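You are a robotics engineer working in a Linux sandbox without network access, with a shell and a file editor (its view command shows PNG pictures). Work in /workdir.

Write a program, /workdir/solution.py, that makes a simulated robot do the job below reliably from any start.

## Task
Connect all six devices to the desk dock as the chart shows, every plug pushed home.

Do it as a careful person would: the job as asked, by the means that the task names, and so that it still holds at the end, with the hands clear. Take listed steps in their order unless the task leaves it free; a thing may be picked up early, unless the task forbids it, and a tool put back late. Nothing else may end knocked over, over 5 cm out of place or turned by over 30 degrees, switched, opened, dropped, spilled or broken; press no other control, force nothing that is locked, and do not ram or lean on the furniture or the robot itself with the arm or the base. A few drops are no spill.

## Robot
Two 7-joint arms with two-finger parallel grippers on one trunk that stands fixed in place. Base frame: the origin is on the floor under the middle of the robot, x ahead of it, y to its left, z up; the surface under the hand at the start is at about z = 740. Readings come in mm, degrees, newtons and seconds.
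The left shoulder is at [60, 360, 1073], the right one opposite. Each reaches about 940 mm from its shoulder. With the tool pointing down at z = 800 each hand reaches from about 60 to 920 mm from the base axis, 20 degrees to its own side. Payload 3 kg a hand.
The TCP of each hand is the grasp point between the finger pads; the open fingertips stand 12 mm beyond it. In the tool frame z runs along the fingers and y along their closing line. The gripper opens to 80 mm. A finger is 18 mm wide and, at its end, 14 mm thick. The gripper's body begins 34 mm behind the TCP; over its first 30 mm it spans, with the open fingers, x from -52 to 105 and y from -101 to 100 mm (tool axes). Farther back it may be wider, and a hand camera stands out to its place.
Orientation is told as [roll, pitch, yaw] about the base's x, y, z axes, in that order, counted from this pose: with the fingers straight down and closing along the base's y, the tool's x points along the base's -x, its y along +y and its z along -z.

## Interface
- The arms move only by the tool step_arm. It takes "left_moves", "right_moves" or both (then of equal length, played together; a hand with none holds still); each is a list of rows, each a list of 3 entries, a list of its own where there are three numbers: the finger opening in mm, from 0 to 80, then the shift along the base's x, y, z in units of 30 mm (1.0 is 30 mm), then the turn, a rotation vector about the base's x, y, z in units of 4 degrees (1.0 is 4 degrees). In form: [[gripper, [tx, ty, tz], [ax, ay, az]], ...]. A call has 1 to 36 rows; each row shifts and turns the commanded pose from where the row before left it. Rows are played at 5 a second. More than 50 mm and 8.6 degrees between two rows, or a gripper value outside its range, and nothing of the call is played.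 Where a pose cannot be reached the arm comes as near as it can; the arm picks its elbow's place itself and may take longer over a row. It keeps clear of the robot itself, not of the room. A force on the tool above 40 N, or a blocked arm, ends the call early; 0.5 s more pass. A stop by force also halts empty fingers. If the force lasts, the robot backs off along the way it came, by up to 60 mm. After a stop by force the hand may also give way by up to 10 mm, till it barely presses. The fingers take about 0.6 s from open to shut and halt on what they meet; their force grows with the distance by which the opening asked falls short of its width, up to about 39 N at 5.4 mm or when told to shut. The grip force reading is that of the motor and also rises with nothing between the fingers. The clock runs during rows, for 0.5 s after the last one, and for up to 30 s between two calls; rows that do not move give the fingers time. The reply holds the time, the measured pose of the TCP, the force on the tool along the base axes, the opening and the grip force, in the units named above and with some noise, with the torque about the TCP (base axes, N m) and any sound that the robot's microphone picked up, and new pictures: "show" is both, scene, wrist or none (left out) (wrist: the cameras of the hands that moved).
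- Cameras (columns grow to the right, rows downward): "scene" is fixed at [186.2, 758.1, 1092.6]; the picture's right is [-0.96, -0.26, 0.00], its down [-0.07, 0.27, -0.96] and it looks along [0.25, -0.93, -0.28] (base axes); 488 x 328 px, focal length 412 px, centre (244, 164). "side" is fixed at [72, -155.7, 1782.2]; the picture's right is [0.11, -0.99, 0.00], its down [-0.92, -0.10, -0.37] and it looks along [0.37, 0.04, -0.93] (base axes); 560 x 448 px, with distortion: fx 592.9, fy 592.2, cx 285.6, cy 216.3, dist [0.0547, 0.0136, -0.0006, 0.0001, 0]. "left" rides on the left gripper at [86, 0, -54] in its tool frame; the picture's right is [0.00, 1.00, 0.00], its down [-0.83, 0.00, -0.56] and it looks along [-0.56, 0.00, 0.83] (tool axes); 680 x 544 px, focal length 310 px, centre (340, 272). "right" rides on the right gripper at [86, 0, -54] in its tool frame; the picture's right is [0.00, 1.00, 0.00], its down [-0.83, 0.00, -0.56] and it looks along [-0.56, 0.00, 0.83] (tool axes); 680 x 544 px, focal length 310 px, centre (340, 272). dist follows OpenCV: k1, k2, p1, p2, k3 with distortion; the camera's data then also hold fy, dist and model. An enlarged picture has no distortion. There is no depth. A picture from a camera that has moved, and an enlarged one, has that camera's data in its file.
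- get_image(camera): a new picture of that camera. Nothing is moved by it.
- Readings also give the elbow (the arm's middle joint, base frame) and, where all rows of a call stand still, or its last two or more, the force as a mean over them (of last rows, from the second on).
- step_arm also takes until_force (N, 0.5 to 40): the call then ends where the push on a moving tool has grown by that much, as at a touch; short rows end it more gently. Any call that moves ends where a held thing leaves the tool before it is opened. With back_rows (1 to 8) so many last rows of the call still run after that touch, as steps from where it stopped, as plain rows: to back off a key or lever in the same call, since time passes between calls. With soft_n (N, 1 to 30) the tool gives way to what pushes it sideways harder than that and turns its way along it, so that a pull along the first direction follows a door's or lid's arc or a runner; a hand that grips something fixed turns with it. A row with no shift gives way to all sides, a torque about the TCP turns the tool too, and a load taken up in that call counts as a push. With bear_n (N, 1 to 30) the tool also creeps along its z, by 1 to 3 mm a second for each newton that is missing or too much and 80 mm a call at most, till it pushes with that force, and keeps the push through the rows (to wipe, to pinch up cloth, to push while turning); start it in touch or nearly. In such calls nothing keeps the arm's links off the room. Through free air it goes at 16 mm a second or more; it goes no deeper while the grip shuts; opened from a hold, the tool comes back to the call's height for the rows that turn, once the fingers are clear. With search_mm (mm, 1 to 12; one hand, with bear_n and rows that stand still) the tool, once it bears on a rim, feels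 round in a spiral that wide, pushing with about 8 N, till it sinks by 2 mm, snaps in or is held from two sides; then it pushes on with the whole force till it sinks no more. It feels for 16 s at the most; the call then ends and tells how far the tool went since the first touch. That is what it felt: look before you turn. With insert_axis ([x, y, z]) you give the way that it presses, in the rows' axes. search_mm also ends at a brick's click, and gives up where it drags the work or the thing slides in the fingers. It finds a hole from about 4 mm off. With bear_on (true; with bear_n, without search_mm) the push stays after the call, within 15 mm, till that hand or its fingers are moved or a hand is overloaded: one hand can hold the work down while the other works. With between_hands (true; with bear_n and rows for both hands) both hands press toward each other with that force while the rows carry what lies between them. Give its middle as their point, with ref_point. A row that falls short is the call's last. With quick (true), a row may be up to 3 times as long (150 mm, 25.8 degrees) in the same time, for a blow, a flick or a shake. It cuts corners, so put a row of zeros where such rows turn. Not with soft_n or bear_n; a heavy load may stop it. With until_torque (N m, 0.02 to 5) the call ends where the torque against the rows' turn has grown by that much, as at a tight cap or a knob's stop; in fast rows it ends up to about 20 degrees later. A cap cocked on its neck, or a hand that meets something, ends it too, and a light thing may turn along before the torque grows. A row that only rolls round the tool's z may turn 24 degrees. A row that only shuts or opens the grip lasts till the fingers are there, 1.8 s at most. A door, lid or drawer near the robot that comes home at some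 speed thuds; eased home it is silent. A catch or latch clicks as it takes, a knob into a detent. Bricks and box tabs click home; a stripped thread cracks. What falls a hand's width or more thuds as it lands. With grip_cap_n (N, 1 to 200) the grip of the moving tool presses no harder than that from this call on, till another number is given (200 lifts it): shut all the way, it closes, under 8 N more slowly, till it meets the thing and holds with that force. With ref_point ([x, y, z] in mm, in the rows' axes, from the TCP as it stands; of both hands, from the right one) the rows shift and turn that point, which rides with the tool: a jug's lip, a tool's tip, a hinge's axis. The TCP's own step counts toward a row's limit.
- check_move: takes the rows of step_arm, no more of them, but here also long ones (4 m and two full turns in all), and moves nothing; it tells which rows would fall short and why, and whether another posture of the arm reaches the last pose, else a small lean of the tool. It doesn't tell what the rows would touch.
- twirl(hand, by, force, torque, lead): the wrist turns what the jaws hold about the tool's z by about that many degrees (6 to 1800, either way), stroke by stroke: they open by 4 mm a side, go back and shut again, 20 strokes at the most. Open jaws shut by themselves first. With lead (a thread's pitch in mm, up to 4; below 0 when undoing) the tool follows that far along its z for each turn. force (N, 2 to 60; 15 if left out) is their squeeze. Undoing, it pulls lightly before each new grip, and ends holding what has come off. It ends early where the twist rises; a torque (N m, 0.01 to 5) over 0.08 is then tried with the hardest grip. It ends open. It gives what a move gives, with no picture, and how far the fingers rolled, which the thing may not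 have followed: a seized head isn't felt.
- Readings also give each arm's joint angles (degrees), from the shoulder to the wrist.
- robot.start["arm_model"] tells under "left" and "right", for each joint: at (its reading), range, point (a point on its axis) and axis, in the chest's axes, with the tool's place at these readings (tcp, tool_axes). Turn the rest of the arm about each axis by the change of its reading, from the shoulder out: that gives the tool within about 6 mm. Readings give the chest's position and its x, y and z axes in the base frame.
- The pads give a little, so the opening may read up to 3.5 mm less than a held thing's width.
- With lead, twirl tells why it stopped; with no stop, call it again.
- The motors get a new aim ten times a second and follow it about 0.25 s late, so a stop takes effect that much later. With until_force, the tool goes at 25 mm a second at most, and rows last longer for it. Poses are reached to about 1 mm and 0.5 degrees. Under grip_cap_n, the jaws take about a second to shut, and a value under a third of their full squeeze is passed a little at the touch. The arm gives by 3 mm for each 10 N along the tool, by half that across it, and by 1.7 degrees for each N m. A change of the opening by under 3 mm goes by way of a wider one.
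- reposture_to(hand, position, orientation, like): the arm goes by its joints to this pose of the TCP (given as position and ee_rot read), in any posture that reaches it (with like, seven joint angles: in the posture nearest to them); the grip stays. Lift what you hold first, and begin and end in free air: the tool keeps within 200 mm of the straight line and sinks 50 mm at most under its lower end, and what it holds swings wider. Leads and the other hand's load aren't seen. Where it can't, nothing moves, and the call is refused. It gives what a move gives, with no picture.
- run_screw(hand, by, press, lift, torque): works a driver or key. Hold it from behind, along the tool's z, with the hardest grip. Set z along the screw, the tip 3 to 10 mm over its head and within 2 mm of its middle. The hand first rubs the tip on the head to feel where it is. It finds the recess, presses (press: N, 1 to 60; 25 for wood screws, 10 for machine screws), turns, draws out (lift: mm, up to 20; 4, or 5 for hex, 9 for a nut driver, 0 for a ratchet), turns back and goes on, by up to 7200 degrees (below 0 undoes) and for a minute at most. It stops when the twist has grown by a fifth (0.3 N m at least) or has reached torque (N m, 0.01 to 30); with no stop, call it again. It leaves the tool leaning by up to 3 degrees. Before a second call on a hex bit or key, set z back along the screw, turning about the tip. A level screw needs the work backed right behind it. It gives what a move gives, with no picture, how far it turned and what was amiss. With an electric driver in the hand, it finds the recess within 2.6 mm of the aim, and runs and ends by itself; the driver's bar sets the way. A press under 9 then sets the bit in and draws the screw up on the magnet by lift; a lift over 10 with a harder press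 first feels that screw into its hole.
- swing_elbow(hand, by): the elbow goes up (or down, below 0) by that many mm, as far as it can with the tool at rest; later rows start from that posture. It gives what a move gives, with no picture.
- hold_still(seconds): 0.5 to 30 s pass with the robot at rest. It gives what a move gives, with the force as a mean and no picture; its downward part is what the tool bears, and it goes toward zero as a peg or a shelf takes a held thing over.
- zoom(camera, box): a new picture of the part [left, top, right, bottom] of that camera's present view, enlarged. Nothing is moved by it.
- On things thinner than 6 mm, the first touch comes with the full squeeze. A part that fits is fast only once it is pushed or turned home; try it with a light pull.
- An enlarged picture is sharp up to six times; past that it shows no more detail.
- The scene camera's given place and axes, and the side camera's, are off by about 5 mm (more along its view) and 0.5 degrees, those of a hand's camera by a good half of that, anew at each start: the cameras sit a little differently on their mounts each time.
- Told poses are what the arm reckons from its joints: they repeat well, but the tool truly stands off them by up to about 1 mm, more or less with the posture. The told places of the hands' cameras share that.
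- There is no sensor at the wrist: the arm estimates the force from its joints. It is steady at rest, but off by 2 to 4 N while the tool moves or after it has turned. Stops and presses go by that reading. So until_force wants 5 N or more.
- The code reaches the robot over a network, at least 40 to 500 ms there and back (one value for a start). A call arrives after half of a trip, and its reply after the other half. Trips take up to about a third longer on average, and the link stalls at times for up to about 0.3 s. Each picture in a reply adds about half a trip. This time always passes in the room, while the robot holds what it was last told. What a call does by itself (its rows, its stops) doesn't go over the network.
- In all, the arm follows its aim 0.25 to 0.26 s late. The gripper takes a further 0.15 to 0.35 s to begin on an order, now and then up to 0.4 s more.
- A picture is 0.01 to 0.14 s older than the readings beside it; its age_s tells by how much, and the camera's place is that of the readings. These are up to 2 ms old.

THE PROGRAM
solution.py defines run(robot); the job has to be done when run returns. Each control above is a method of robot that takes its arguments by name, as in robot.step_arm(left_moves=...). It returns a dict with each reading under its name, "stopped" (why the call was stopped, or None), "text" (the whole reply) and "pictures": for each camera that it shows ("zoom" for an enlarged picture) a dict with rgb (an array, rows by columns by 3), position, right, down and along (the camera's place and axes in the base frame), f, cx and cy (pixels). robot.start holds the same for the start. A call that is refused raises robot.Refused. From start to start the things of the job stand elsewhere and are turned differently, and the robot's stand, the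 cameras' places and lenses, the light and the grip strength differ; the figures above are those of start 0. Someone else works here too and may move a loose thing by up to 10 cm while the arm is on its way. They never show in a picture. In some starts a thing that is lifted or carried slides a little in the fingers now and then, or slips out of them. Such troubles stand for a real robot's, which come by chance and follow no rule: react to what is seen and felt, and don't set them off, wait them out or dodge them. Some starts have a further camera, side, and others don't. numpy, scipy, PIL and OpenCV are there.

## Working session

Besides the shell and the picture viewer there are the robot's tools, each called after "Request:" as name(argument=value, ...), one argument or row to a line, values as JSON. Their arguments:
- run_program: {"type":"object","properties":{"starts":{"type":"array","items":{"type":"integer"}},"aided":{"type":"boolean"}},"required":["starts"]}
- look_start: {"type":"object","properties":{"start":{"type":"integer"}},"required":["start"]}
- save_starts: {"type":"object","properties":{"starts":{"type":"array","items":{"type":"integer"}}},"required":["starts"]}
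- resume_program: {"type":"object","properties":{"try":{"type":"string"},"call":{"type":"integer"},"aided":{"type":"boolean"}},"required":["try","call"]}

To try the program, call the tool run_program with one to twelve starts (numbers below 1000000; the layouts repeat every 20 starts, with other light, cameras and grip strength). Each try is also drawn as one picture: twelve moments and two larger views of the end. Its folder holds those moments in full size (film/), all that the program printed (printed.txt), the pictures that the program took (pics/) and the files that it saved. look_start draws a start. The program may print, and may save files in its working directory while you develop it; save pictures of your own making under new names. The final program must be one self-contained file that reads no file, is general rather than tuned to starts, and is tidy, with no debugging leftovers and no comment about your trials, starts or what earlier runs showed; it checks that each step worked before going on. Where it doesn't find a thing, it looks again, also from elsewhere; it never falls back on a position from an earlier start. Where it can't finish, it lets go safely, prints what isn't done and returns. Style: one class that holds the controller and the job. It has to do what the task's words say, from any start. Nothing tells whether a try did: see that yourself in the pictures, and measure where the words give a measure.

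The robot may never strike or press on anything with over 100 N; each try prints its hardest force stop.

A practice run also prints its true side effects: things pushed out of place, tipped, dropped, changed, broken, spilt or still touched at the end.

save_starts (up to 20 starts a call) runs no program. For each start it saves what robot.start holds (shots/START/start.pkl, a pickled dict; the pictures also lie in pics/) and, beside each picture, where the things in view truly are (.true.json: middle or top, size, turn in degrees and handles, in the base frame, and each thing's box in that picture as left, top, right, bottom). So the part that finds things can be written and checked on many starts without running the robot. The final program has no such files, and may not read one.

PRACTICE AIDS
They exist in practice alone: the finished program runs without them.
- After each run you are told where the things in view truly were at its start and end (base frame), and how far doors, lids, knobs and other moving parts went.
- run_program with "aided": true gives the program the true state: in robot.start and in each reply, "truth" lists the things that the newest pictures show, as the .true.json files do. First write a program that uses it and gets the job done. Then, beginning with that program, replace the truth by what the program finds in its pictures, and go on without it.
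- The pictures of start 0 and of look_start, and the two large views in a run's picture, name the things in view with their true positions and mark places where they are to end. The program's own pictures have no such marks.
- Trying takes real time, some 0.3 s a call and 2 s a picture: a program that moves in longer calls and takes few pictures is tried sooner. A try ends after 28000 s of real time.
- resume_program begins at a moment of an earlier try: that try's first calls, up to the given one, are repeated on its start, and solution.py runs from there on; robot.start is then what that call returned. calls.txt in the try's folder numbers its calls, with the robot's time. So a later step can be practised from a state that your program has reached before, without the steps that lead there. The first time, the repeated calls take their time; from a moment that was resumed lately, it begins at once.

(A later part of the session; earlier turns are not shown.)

Request:
run_program(
  starts=[20,21,22,23,24,25,26,27,28,29],
  aided=true,
)

```text
start 20: the program ran to its end; ended at 14 s after 18 calls; force stops 0; side effects: none; picture: runs/007_start20/film.png
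truly, at the start (base frame, mm): yellow lead middle [311.0, 77.0, 742.0]; yellow plug middle [458.0, -92.0, 747.0], turned -83.0 degrees; yellow plug middle [413.0, 276.0, 747.0], turned -83.0 degrees; blue lead middle [376.0, 76.0, 743.0]; blue plug middle [460.0, -43.0, 745.0], turned -93.0 degrees; blue plug middle [480.0, 187.0, 745.0], turned -92.0 degrees; black lead middle [393.0, 82.0, 745.0]; black plug middle [422.0, 22.0, 745.0], turned -96.0 degrees; green lead middle [381.0, -279.0, 745.0]; green plug middle [421.0, -212.0, 746.0], turned -68.0 degrees; green plug middle [461.0, -287.0, 745.0], turned -61.0 degrees; red lead middle [394.0, -285.0, 742.0]; red plug middle [496.0, -178.0, 745.0], turned -93.0 degrees; red plug middle [478.0, -408.0, 745.0], turned -95.0 degrees; white lead middle [331.0, -313.0, 742.0]; white plug middle [459.0, -129.0, 745.0], turned -91.0 degrees
truly, at the end (base frame, mm): yellow lead middle [311.0, 77.0, 742.0]; yellow plug middle [458.0, -92.0, 747.0], turned -83.0 degrees; yellow plug middle [413.0, 276.0, 747.0], turned -83.0 degrees; blue lead middle [376.0, 76.0, 743.0]; blue plug middle [460.0, -43.0, 745.0], turned -93.0 degrees; blue plug middle [480.0, 187.0, 745.0], turned -92.0 degrees; black lead middle [393.0, 82.0, 745.0]; black plug middle [422.0, 22.0, 745.0], turned -96.0 degrees; green lead middle [381.0, -279.0, 745.0]; green plug middle [421.0, -212.0, 746.0], turned -68.0 degrees; green plug middle [461.0, -287.0, 745.0], turned -61.0 degrees; red lead middle [394.0, -285.0, 742.0]; red plug middle [496.0, -178.0, 745.0], turned -93.0 degrees; red plug middle [478.0, -408.0, 745.0], turned -95.0 degrees; white lead middle [331.0, -313.0, 742.0]; white plug middle [459.0, -129.0, 745.0], turned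 -91.0 degrees

start 21: the program ran to its end; ended at 19 s after 18 calls; force stops 0; side effects: none; picture: runs/007_start21/film.png
truly, at the start (base frame, mm): yellow lead middle [307.0, 144.0, 742.0]; yellow plug middle [443.0, -34.0, 747.0], turned -86.0 degrees; yellow plug middle [421.0, 336.0, 747.0], turned -87.0 degrees; blue lead middle [430.0, 151.0, 742.0]; blue plug middle [511.0, 38.0, 745.0], turned -83.0 degrees; blue plug middle [483.0, 267.0, 745.0], turned -83.0 degrees; black lead middle [388.0, 102.0, 744.0]; black plug middle [415.0, 36.0, 746.0], turned -98.0 degrees; green lead middle [418.0, -257.0, 743.0]; green plug middle [477.0, -202.0, 745.0], turned -82.0 degrees; green plug middle [490.0, -294.0, 745.0], turned -82.0 degrees; red lead middle [392.0, -251.0, 742.0]; red plug middle [513.0, -166.0, 745.0], turned -106.0 degrees; red plug middle [449.0, -388.0, 745.0], turned -106.0 degrees; white lead middle [318.0, -281.0, 742.0]; white plug middle [410.0, -77.0, 745.0], turned -81.0 degrees
truly, at the end (base frame, mm): yellow lead middle [307.0, 144.0, 742.0]; yellow plug middle [443.0, -34.0, 747.0], turned -86.0 degrees; yellow plug middle [421.0, 336.0, 747.0], turned -87.0 degrees; blue lead middle [430.0, 151.0, 742.0]; blue plug middle [511.0, 38.0, 745.0], turned -83.0 degrees; blue plug middle [483.0, 267.0, 745.0], turned -83.0 degrees; black lead middle [388.0, 102.0, 744.0]; black plug middle [415.0, 36.0, 746.0], turned -98.0 degrees; green lead middle [418.0, -257.0, 743.0]; green plug middle [477.0, -202.0, 745.0], turned -82.0 degrees; green plug middle [490.0, -294.0, 745.0], turned -82.0 degrees; red lead middle [392.0, -251.0, 742.0]; red plug middle [513.0, -166.0, 745.0], turned -106.0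 degrees; red plug middle [449.0, -388.0, 745.0], turned -106.0 degrees; white lead middle [318.0, -281.0, 742.0]; white plug middle [410.0, -77.0, 745.0], turned -81.0 degrees

start 22: the program ran to its end; ended at 12 s after 18 calls; force stops 0; side effects: none; picture: runs/007_start22/film.png
truly, at the start (base frame, mm): yellow lead middle [432.0, 244.0, 743.0]; yellow plug middle [571.0, 66.0, 747.0], turned -87.0 degrees; yellow plug middle [545.0, 436.0, 747.0], turned -86.0 degrees; blue lead middle [426.0, 237.0, 743.0]; blue plug middle [499.0, 107.0, 745.0], turned -100.0 degrees; blue plug middle [538.0, 335.0, 745.0], turned -102.0 degrees; black lead middle [542.0, 276.0, 744.0]; black plug middle [545.0, 205.0, 745.0], turned -118.0 degrees; green lead middle [457.0, -87.0, 746.0]; green plug middle [519.0, -41.0, 746.0], turned -89.0 degrees; green plug middle [528.0, -122.0, 746.0], turned -82.0 degrees; red lead middle [492.0, -129.0, 742.0]; red plug middle [584.0, -13.0, 745.0], turned -90.0 degrees; red plug middle [586.0, -244.0, 745.0], turned -89.0 degrees; white lead middle [391.0, -171.0, 742.0]; white plug middle [470.0, 39.0, 745.0], turned -77.0 degrees
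truly, at the end (base frame, mm): yellow lead middle [432.0, 244.0, 743.0]; yellow plug middle [571.0, 66.0, 747.0], turned -87.0 degrees; yellow plug middle [545.0, 436.0, 747.0], turned -86.0 degrees; blue lead middle [426.0, 237.0, 743.0]; blue plug middle [499.0, 107.0, 745.0], turned -100.0 degrees; blue plug middle [538.0, 335.0, 745.0], turned -102.0 degrees; black lead middle [542.0, 276.0, 744.0]; black plug middle [545.0, 205.0, 745.0], turned -118.0 degrees; green lead middle [457.0, -87.0, 746.0]; green plug middle [519.0, -41.0, 746.0], turned -89.0 degrees; green plug middle [528.0, -122.0, 746.0], turned -82.0 degrees; red lead middle [492.0, -129.0, 742.0]; red plug middle [584.0, -13.0, 745.0], turned -90.0 degrees; red plug middle [586.0, -244.0, 745.0], turned -89.0 degrees; white lead middle [391.0, -171.0, 742.0]; white plug middle [470.0, 39.0, 745.0], turned -77.0 degrees

start 23: the program ran to its end; ended at 22 s after 18 calls; force stops 0; side effects: none; picture: runs/007_start23/film.png
truly, at the start (base frame, mm): yellow lead middle [354.0, 84.0, 742.0]; yellow plug middle [474.0, -105.0, 747.0], turned -92.0 degrees; yellow plug middle [484.0, 266.0, 747.0], turned -92.0 degrees; blue lead middle [444.0, 63.0, 742.0]; blue plug middle [538.0, -53.0, 745.0], turned -90.0 degrees; blue plug middle [538.0, 178.0, 745.0], turned -90.0 degrees; black lead middle [494.0, 38.0, 744.0]; black plug middle [533.0, -21.0, 745.0], turned -86.0 degrees; green lead middle [471.0, -244.0, 743.0]; green plug middle [546.0, -213.0, 745.0], turned -102.0 degrees; green plug middle [527.0, -303.0, 745.0], turned -102.0 degrees; red lead middle [414.0, -271.0, 742.0]; red plug middle [515.0, -163.0, 745.0], turned -94.0 degrees; red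 plug middle [498.0, -393.0, 745.0], turned -94.0 degrees; white lead middle [414.0, -315.0, 742.0]; white plug middle [538.0, -129.0, 745.0], turned -90.0 degrees
truly, at the end (base frame, mm): yellow lead middle [354.0, 84.0, 742.0]; yellow plug middle [474.0, -105.0, 747.0], turned -92.0 degrees; yellow plug middle [484.0, 266.0, 747.0], turned -92.0 degrees; blue lead middle [444.0, 63.0, 742.0]; blue plug middle [538.0, -53.0, 745.0], turned -90.0 degrees; blue plug middle [538.0, 178.0, 745.0], turned -90.0 degrees; black lead middle [494.0, 38.0, 744.0]; black plug middle [533.0, -21.0, 745.0], turned -86.0 degrees; green lead middle [471.0, -244.0, 743.0]; green plug middle [546.0, -213.0, 745.0], turned -102.0 degrees; green plug middle [527.0, -303.0, 745.0], turned -102.0 degrees; red lead middle [414.0, -271.0, 742.0]; red plug middle [515.0, -163.0, 745.0], turned -94.0 degrees; red plug middle [498.0, -393.0, 745.0], turned -94.0 degrees; white lead middle [414.0, -315.0, 742.0]; white plug middle [538.0, -129.0, 745.0], turned -90.0 degrees
    ['head pan, tilt: [-6.5, 51.6]']
    ['head pan, tilt: [-6.5, 51.6]']
    ['head pan, tilt: [-6.5, 51.6]']
    ['head pan, tilt: [-6.5, 51.6]']
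    ['head pan, tilt: [-6.5, 51.6]']
    ['head pan, tilt: [-6.5, 51.6]']
    ['head pan, tilt: [-6.5, 51.6]']
    ['head pan, tilt: [-6.5, 51.6]']
    ['head pan, tilt: [-6.5, 51.6]']

start 24: the program ran to its end; ended at 12 s after 18 calls; force stops 0; side effects: none; picture: runs/007_start24/film.png
truly, at the start (base frame, mm): yellow lead middle [335.0, 135.0, 742.0]; yellow plug middle [466.0, -48.0, 747.0], turned -89.0 degrees; yellow plug middle [458.0, 323.0, 747.0], turned -89.0 degrees; blue lead middle [338.0, 106.0, 742.0]; blue plug middle [448.0, 5.0, 745.0], turned -82.0 degrees; blue plug middle [414.0, 234.0, 745.0], turned -83.0 degrees; black lead middle [409.0, 141.0, 744.0]; black plug middle [429.0, 73.0, 745.0], turned -104.0 degrees; green lead middle [375.0, -222.0, 743.0]; green plug middle [431.0, -164.0, 745.0], turned -78.0 degrees; green plug middle [449.0, -254.0, 745.0], turned -78.0 degrees; red lead middle [338.0, -213.0, 742.0]; red plug middle [456.0, -122.0, 745.0], turned -104.0 degrees; red plug middle [402.0, -347.0, 745.0], turned -104.0 degrees; white lead middle [307.0, -290.0, 742.0]; white plug middle [381.0, -79.0, 745.0], turned -76.0 degrees
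truly, at the end (base frame, mm): yellow lead middle [335.0, 135.0, 742.0]; yellow plug middle [466.0, -48.0, 747.0], turned -89.0 degrees; yellow plug middle [458.0, 323.0, 747.0], turned -89.0 degrees; blue lead middle [338.0, 106.0, 742.0]; blue plug middle [448.0, 5.0, 745.0], turned -82.0 degrees; blue plug middle [414.0, 234.0, 745.0], turned -83.0 degrees; black lead middle [409.0, 141.0, 744.0]; black plug middle [429.0, 73.0, 745.0], turned -104.0 degrees; green lead middle [375.0, -222.0, 743.0]; green plug middle [431.0, -164.0, 745.0], turned -78.0 degrees; green plug middle [449.0, -254.0, 745.0], turned -78.0 degrees; red lead middle [338.0, -213.0, 742.0]; red plug middle [456.0, -122.0, 745.0], turned -104.0 degrees; red plug middle [402.0, -347.0, 745.0], turned -104.0 degrees; white lead middle [307.0, -290.0, 742.0]; white plug middle [381.0, -79.0, 745.0], turned -76.0 degrees

start 25: the program ran to its end; ended at 13 s after 18 calls; force stops 0; side effects: none; picture: runs/007_start25/film.png
truly, at the start (base frame, mm): yellow lead middle [410.0, 133.0, 743.0]; yellow plug middle [527.0, -58.0, 747.0], turned -93.0 degrees; yellow plug middle [543.0, 313.0, 747.0], turned -93.0 degrees; blue lead middle [333.0, 75.0, 742.0]; blue plug middle [397.0, -60.0, 745.0], turned -104.0 degrees; blue plug middle [452.0, 164.0, 745.0], turned -104.0 degrees; black lead middle [503.0, 96.0, 744.0]; black plug middle [538.0, 35.0, 745.0], turned -90.0 degrees; green lead middle [431.0, -208.0, 746.0]; green plug middle [502.0, -169.0, 746.0], turned -96.0 degrees; green plug middle [491.0, -264.0, 746.0], turned -99.0 degrees; red lead middle [388.0, -233.0, 743.0]; red plug middle [468.0, -109.0, 745.0], turned -83.0 degrees; red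 plug middle [493.0, -334.0, 746.0], turned -82.0 degrees; white lead middle [467.0, -318.0, 742.0]; white plug middle [551.0, -110.0, 745.0], turned -81.0 degrees
truly, at the end (base frame, mm): yellow lead middle [410.0, 133.0, 743.0]; yellow plug middle [527.0, -58.0, 747.0], turned -93.0 degrees; yellow plug middle [543.0, 313.0, 747.0], turned -93.0 degrees; blue lead middle [333.0, 75.0, 742.0]; blue plug middle [397.0, -60.0, 745.0], turned -104.0 degrees; blue plug middle [452.0, 164.0, 745.0], turned -104.0 degrees; black lead middle [503.0, 96.0, 744.0]; black plug middle [538.0, 35.0, 745.0], turned -90.0 degrees; green lead middle [431.0, -208.0, 746.0]; green plug middle [502.0, -169.0, 746.0], turned -96.0 degrees; green plug middle [491.0, -264.0, 746.0], turned -99.0 degrees; red lead middle [388.0, -233.0, 743.0]; red plug middle [468.0, -109.0, 745.0], turned -83.0 degrees; red plug middle [493.0, -334.0, 746.0], turned -82.0 degrees; white lead middle [467.0, -318.0, 742.0]; white plug middle [551.0, -110.0, 745.0], turned -81.0 degrees

start 26: the program ran to its end; ended at 20 s after 18 calls; force stops 0; side effects: none; picture: runs/007_start26/film.png
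truly, at the start (base frame, mm): yellow lead middle [350.0, 183.0, 742.0]; yellow plug middle [480.0, 0.0, 747.0], turned -89.0 degrees; yellow plug middle [472.0, 371.0, 747.0], turned -89.0 degrees; blue lead middle [373.0, 135.0, 742.0]; blue plug middle [498.0, 52.0, 745.0], turned -73.0 degrees; blue plug middle [429.0, 273.0, 745.0], turned -73.0 degrees; black lead middle [421.0, 157.0, 744.0]; black plug middle [457.0, 97.0, 745.0], turned -89.0 degrees; green lead middle [373.0, -149.0, 743.0]; green plug middle [449.0, -123.0, 745.0], turned -106.0 degrees; green plug middle [425.0, -211.0, 745.0], turned -106.0 degrees; red lead middle [342.0, -200.0, 743.0]; red plug middle [422.0, -85.0, 746.0], turned -90.0 degrees; red plug middle [449.0, -308.0, 745.0], turned -89.0 degrees; white lead middle [357.0, -219.0, 743.0]; white plug middle [499.0, -45.0, 745.0], turned -95.0 degrees
truly, at the end (base frame, mm): yellow lead middle [350.0, 183.0, 742.0]; yellow plug middle [480.0, 0.0, 747.0], turned -89.0 degrees; yellow plug middle [472.0, 371.0, 747.0], turned -89.0 degrees; blue lead middle [373.0, 135.0, 742.0]; blue plug middle [498.0, 52.0, 745.0], turned -73.0 degrees; blue plug middle [429.0, 273.0, 745.0], turned -73.0 degrees; black lead middle [421.0, 157.0, 744.0]; black plug middle [457.0, 97.0, 745.0], turned -89.0 degrees; green lead middle [373.0, -149.0, 743.0]; green plug middle [449.0, -123.0, 745.0], turned -106.0 degrees; green plug middle [425.0, -211.0, 745.0], turned -106.0 degrees; red lead middle [342.0, -200.0, 743.0]; red plug middle [422.0, -85.0, 746.0], turned -90.0 degrees; red plug middle [449.0, -308.0, 745.0], turned -89.0 degrees; white lead middle [357.0, -219.0, 743.0]; white plug middle [499.0, -45.0, 745.0], turned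 -95.0 degrees

start 27: the program ran to its end; ended at 11 s after 18 calls; force stops 0; side effects: none; picture: runs/007_start27/film.png
truly, at the start (base frame, mm): yellow lead middle [274.0, 212.0, 740.0]; yellow plug middle [341.0, -2.0, 747.0], turned -106.0 degrees; yellow plug middle [446.0, 354.0, 747.0], turned -106.0 degrees; blue lead middle [393.0, 163.0, 742.0]; blue plug middle [488.0, 47.0, 745.0], turned -90.0 degrees; blue plug middle [488.0, 278.0, 745.0], turned -90.0 degrees; black lead middle [450.0, 138.0, 744.0]; black plug middle [488.0, 79.0, 745.0], turned -87.0 degrees; green lead middle [376.0, -174.0, 743.0]; green plug middle [438.0, -122.0, 745.0], turned -85.0 degrees; green plug middle [446.0, -214.0, 745.0], turned -85.0 degrees; red lead middle [374.0, -182.0, 742.0]; red plug middle [480.0, -79.0, 745.0], turned -97.0 degrees; red plug middle [452.0, -308.0, 745.0], turned -97.0 degrees; white lead middle [318.0, -233.0, 742.0]; white plug middle [425.0, -36.0, 745.0], turned -85.0 degrees
truly, at the end (base frame, mm): yellow lead middle [274.0, 212.0, 740.0]; yellow plug middle [341.0, -2.0, 747.0], turned -106.0 degrees; yellow plug middle [446.0, 354.0, 747.0], turned -106.0 degrees; blue lead middle [393.0, 163.0, 742.0]; blue plug middle [488.0, 47.0, 745.0], turned -90.0 degrees; blue plug middle [488.0, 278.0, 745.0], turned -90.0 degrees; black lead middle [450.0, 138.0, 744.0]; black plug middle [488.0, 79.0, 745.0], turned -87.0 degrees; green lead middle [376.0, -174.0, 743.0]; green plug middle [438.0, -122.0, 745.0], turned -85.0 degrees; green plug middle [446.0, -214.0, 745.0], turned -85.0 degrees; red lead middle [374.0, -182.0, 742.0]; red plug middle [480.0, -79.0, 745.0], turned -97.0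 degrees; red plug middle [452.0, -308.0, 745.0], turned -97.0 degrees; white lead middle [318.0, -233.0, 742.0]; white plug middle [425.0, -36.0, 745.0], turned -85.0 degrees

start 28: the program ran to its end; ended at 12 s after 18 calls; force stops 0; side effects: none; picture: runs/007_start28/film.png
truly, at the start (base frame, mm): yellow lead middle [273.0, 162.0, 739.0]; yellow plug middle [420.0, -7.0, 747.0], turned -83.0 degrees; yellow plug middle [375.0, 362.0, 747.0], turned -83.0 degrees; blue lead middle [347.0, 177.0, 742.0]; blue plug middle [447.0, 67.0, 745.0], turned -87.0 degrees; blue plug middle [436.0, 297.0, 745.0], turned -87.0 degrees; black lead middle [434.0, 166.0, 744.0]; black plug middle [467.0, 104.0, 745.0], turned -92.0 degrees; green lead middle [391.0, -187.0, 743.0]; green plug middle [457.0, -144.0, 745.0], turned -91.0 degrees; green plug middle [456.0, -214.0, 745.0], turned -73.0 degrees; red lead middle [389.0, -186.0, 742.0]; red plug middle [479.0, -72.0, 745.0], turned -90.0 degrees; red plug middle [486.0, -301.0, 745.0], turned -93.0 degrees; white lead middle [362.0, -209.0, 742.0]; white plug middle [498.0, -31.0, 745.0], turned -94.0 degrees
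truly, at the end (base frame, mm): yellow lead middle [273.0, 162.0, 739.0]; yellow plug middle [420.0, -7.0, 747.0], turned -83.0 degrees; yellow plug middle [375.0, 362.0, 747.0], turned -83.0 degrees; blue lead middle [347.0, 177.0, 742.0]; blue plug middle [447.0, 67.0, 745.0], turned -87.0 degrees; blue plug middle [436.0, 297.0, 745.0], turned -87.0 degrees; black lead middle [434.0, 166.0, 744.0]; black plug middle [467.0, 104.0, 745.0], turned -92.0 degrees; green lead middle [391.0, -187.0, 743.0]; green plug middle [457.0, -144.0, 745.0], turned -91.0 degrees; green plug middle [456.0, -214.0, 745.0], turned -73.0 degrees; red lead middle [389.0, -186.0, 742.0]; red plug middle [479.0, -72.0, 745.0], turned -90.0 degrees; red plug middle [486.0, -301.0, 745.0], turned -93.0 degrees; white lead middle [362.0, -209.0, 742.0]; white plug middle [498.0, -31.0, 745.0], turned -94.0 degrees

start 29: the program ran to its end; ended at 12 s after 18 calls; force stops 0; side effects: none; picture: runs/007_start29/film.png
truly, at the start (base frame, mm): yellow lead middle [296.0, 126.0, 742.0]; yellow plug middle [422.0, -60.0, 747.0], turned -90.0 degrees; yellow plug middle [422.0, 311.0, 747.0], turned -90.0 degrees; blue lead middle [346.0, 124.0, 742.0]; blue plug middle [408.0, -12.0, 745.0], turned -105.0 degrees; blue plug middle [467.0, 212.0, 745.0], turned -105.0 degrees; black lead middle [393.0, 98.0, 744.0]; black plug middle [426.0, 35.0, 745.0], turned -92.0 degrees; green lead middle [388.0, -189.0, 743.0]; green plug middle [458.0, -149.0, 745.0], turned -95.0 degrees; green plug middle [450.0, -240.0, 745.0], turned -95.0 degrees; red lead middle [347.0, -236.0, 742.0]; red plug middle [419.0, -107.0, 745.0], turned -80.0 degrees; red plug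 middle [458.0, -334.0, 745.0], turned -80.0 degrees; white lead middle [317.0, -237.0, 742.0]; white plug middle [489.0, -80.0, 745.0], turned -103.0 degrees
truly, at the end (base frame, mm): yellow lead middle [296.0, 126.0, 742.0]; yellow plug middle [422.0, -60.0, 747.0], turned -90.0 degrees; yellow plug middle [422.0, 311.0, 747.0], turned -90.0 degrees; blue lead middle [346.0, 124.0, 742.0]; blue plug middle [408.0, -12.0, 745.0], turned -105.0 degrees; blue plug middle [467.0, 212.0, 745.0], turned -105.0 degrees; black lead middle [393.0, 98.0, 744.0]; black plug middle [426.0, 35.0, 745.0], turned -92.0 degrees; green lead middle [388.0, -189.0, 743.0]; green plug middle [458.0, -149.0, 745.0], turned -95.0 degrees; green plug middle [450.0, -240.0, 745.0], turned -95.0 degrees; red lead middle [347.0, -236.0, 742.0]; red plug middle [419.0, -107.0, 745.0], turned -80.0 degrees; red plug middle [458.0, -334.0, 745.0], turned -80.0 degrees; white lead middle [317.0, -237.0, 742.0]; white plug middle [489.0, -80.0, 745.0], turned -103.0 degrees
```

```bash
cd /workdir; ls; ls dev runs; cat dev/lib.py; cat dev/e6.py; cat dev/geo.py
```

```text
dev
mont.py
pics
runs
shots
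solution.py
start0
v
dev:
ba.py
cal.pkl
e1.py
e2.py
e3.py
e4.py
e5.py
e6.py
geo.py
kin.py
lib.py
meas.py
poses.pkl
vx.py

runs:
002_start1
003_start1
004_start1
005_start1
006_start1
007_start20
007_start21
007_start22
007_start23
007_start24
007_start25
007_start26
007_start27
007_start28
007_start29
import numpy as np, pickle, cv2
from scipy.spatial.transform import Rotation as Rot
R0 = np.diag([-1., 1., -1.])
def rpy(r, p, y):
    return Rot.from_euler('xyz', [r, p, y], degrees=True).as_matrix() @ R0
class Ctl:
    def __init__(s, robot):
        s.r = robot; s.last = robot.start; s.n = 0
        s.grip = {h: min(80., s.last[h + '_gripper_width']) for h in ('left', 'right')}
        s.log = []
    def pose(s, h):
        return np.array(s.last[h + '_position']), rpy(*s.last[h + '_ee_rot'])
    def rows(s, h, p, R, n, g):
        p0, Ra = s.pose(h)
        dp = (np.array(p) - p0) / n / 30; dr = Rot.from_matrix(R @ Ra.T).as_rotvec(degrees=True) / n / 4
        return [[float(g), dp.tolist(), dr.tolist()] for _ in range(n)]
    def move(s, tg, step=40., rstep=7., still=0, **kw):
        n = 1
        for h, (p, R, g) in tg.items():
            p0, Ra = s.pose(h)
            n = max(n, int(np.ceil(np.linalg.norm(np.array(p) - p0) / step)), int(np.ceil(np.degrees(Rot.from_matrix(R @ Ra.T).magnitude()) / rstep)))
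        a = {}
        for h, (p, R, g) in tg.items():
            if g is not None: s.grip[h] = g
            a[h + '_moves'] = s.rows(h, p, R, n, s.grip[h]) + [[float(s.grip[h]), [0, 0, 0], [0, 0, 0]]] * still
        s.last = s.r.step_arm(**a, **kw)
        for h, (p, R, g) in tg.items():
            p1, R1 = s.pose(h)
            if not getattr(s,'quiet',0) or np.linalg.norm(p1 - p) > 4: print('move', h, np.round(p, 1), 'got', p1, s.last[h + '_ee_rot'], 'F', s.last[h + '_wrist_force'], 'w', s.last[h + '_gripper_width'], 't', s.last['time'], s.last['stopped'], 'q', s.last[h + '_joint angles'])
            if s.extra(): print("   ", s.extra())
        return s.last
    def go(s, h, p, R, g=None, **kw):
        return s.move({h: (p, R, g)}, **kw)
    def shot(s, cam, name, box=None):
        r = s.r.get_image(camera=cam) if box is None else s.r.zoom(camera=cam, box=[int(b) for b in box])
        pic = list(r['pictures'].values())[0]
        d = dict(pic); d['name'] = name; d['cam'] = cam; d['box'] = box
        if cam in ('left', 'right'):
            d['tcp'], d['R'] = s.pose(cam); d['w'] = s.last[cam + '_gripper_width']
        d['truth'] = r.get('truth')
        pickle.dump(d, open(f'x_{name}.pkl', 'wb'))
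        if False: print({k: v for k, v in r.items() if k != 'pictures' and k != 'truth'}, {k: (v if k != 'rgb' else v.shape) for k, v in pic.items()})
        s.n += 1
        return d
    def cam(s, h):
        p, R = s.pose(h)
        A = np.array([[0, 1, 0], [-.8268, 0, -.5625], [-.5625, 0, .8268]]) @ R.T
        return p + R @ np.array([86., 0, -54]), A
    def zoom_at(s, h, name, P, k):
        c, A = s.cam(h); q = A @ (np.array(P, float) - c)
        u, v = 340 + 309.6 * q[0] / q[2], 272 + 309.6 * q[1] / q[2]
        w, hh = int(round(680 / k / 5)) * 5, int(round(680 / k / 5)) * 4
        l = int(np.clip(u - w / 2, 0, 680 - w)); t = int(np.clip(v - hh / 2, 0, 544 - hh))
        return s.shot(h, name, [l, t, l + w, t + hh])
    def fine(s, h, p, R, n=4, tol=.2):
        for k in range(n):
            p0, Ra = s.pose(h)
            if np.linalg.norm(p0 - p) < tol and np.degrees(Rot.from_matrix(R @ Ra.T).magnitude()) < .3: break
            s.go(h, p, R, still=1)
    def extra(s):
        return [l for l in s.last['text'].split('\n') if not any(l.startswith(k) for k in ("time", "left_", "right_", "chest", "left joints", "right joints", "stops so"))]
    def true(s, h, name):
        r = s.r.get_image(camera=h)
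        return [(t['centre'], t['yaw'] + 90, t['tilt']) for t in r['truth'] if t['name'] == name]
def hd(a): return np.array([np.cos(np.radians(a)), np.sin(np.radians(a)), 0])
Z = np.array([0, 0, 1.])
def run(robot):
    c = Ctl(robot); c.quiet = 1
    Y = {'left': 220, 'right': -320}
    def both(x, z, th):
        c.move({h: ([x, Y[h], z], rpy(0, th, 0), 80) for h in Y}, still=2)
    both(590, 1040, 20)
    for h in Y: c.shot(h, 'top' + h[0])
    both(430, 980, 0)
    for h in Y: c.shot(h, 'ov' + h[0])
    both(400, 900, 30)
    for h in Y:
        c.shot(h, 'fa' + h[0], [20, 328, 290, 544]); c.shot(h, 'fb' + h[0], [390, 328, 660, 544])
    both(440, 930, -12)
    for h in Y:
        c.shot(h, 'za' + h[0], [30, 150, 370, 422]); c.shot(h, 'zb' + h[0], [310, 150, 650, 422])
    c.go('left', [440, -40, 930], rpy(0, -12, 0), still=2)
    c.shot('left', 'dock', [140, 130, 540, 450])
import numpy as np, pickle, cv2
def load(run,n): return pickle.load(open(f'/workdir/runs/{run}/x_{n}.pkl','rb'))
def camR(d):
    R=np.array([d['right'],d['down'],d['along']],float); u,s,v=np.linalg.svd(R); return u@v
def proj(d,P):
    q=(np.asarray(P,float)-d['position'])@camR(d).T
    return np.stack([d['cx']+d['f']*q[...,0]/q[...,2],d['cy']+d['f']*q[...,1]/q[...,2]],-1)
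def ray(d,uv):
    uv=np.asarray(uv,float)
    v=np.stack([(uv[...,0]-d['cx'])/d['f'],(uv[...,1]-d['cy'])/d['f'],np.ones(uv.shape[:-1])],-1)@camR(d)
    return v/np.linalg.norm(v,axis=-1,keepdims=True)
def onz(d,uv,z):
    v=ray(d,uv); return d['position']+v*((z-d['position'][2])/v[...,2])[...,None]
def rect(d,o,a,b,na,nb):
    P=np.asarray(o)+np.arange(nb)[:,None,None]*np.asarray(b)+np.arange(na)[None,:,None]*np.asarray(a)
    uv=(proj(d,P)-0.5).astype(np.float32)
    return cv2.remap(d['rgb'],uv[...,0],uv[...,1],cv2.INTER_CUBIC)
def gam(im,g=0.7): return (255*(np.clip(im,0,255)/255.)**g).astype(np.uint8)
```

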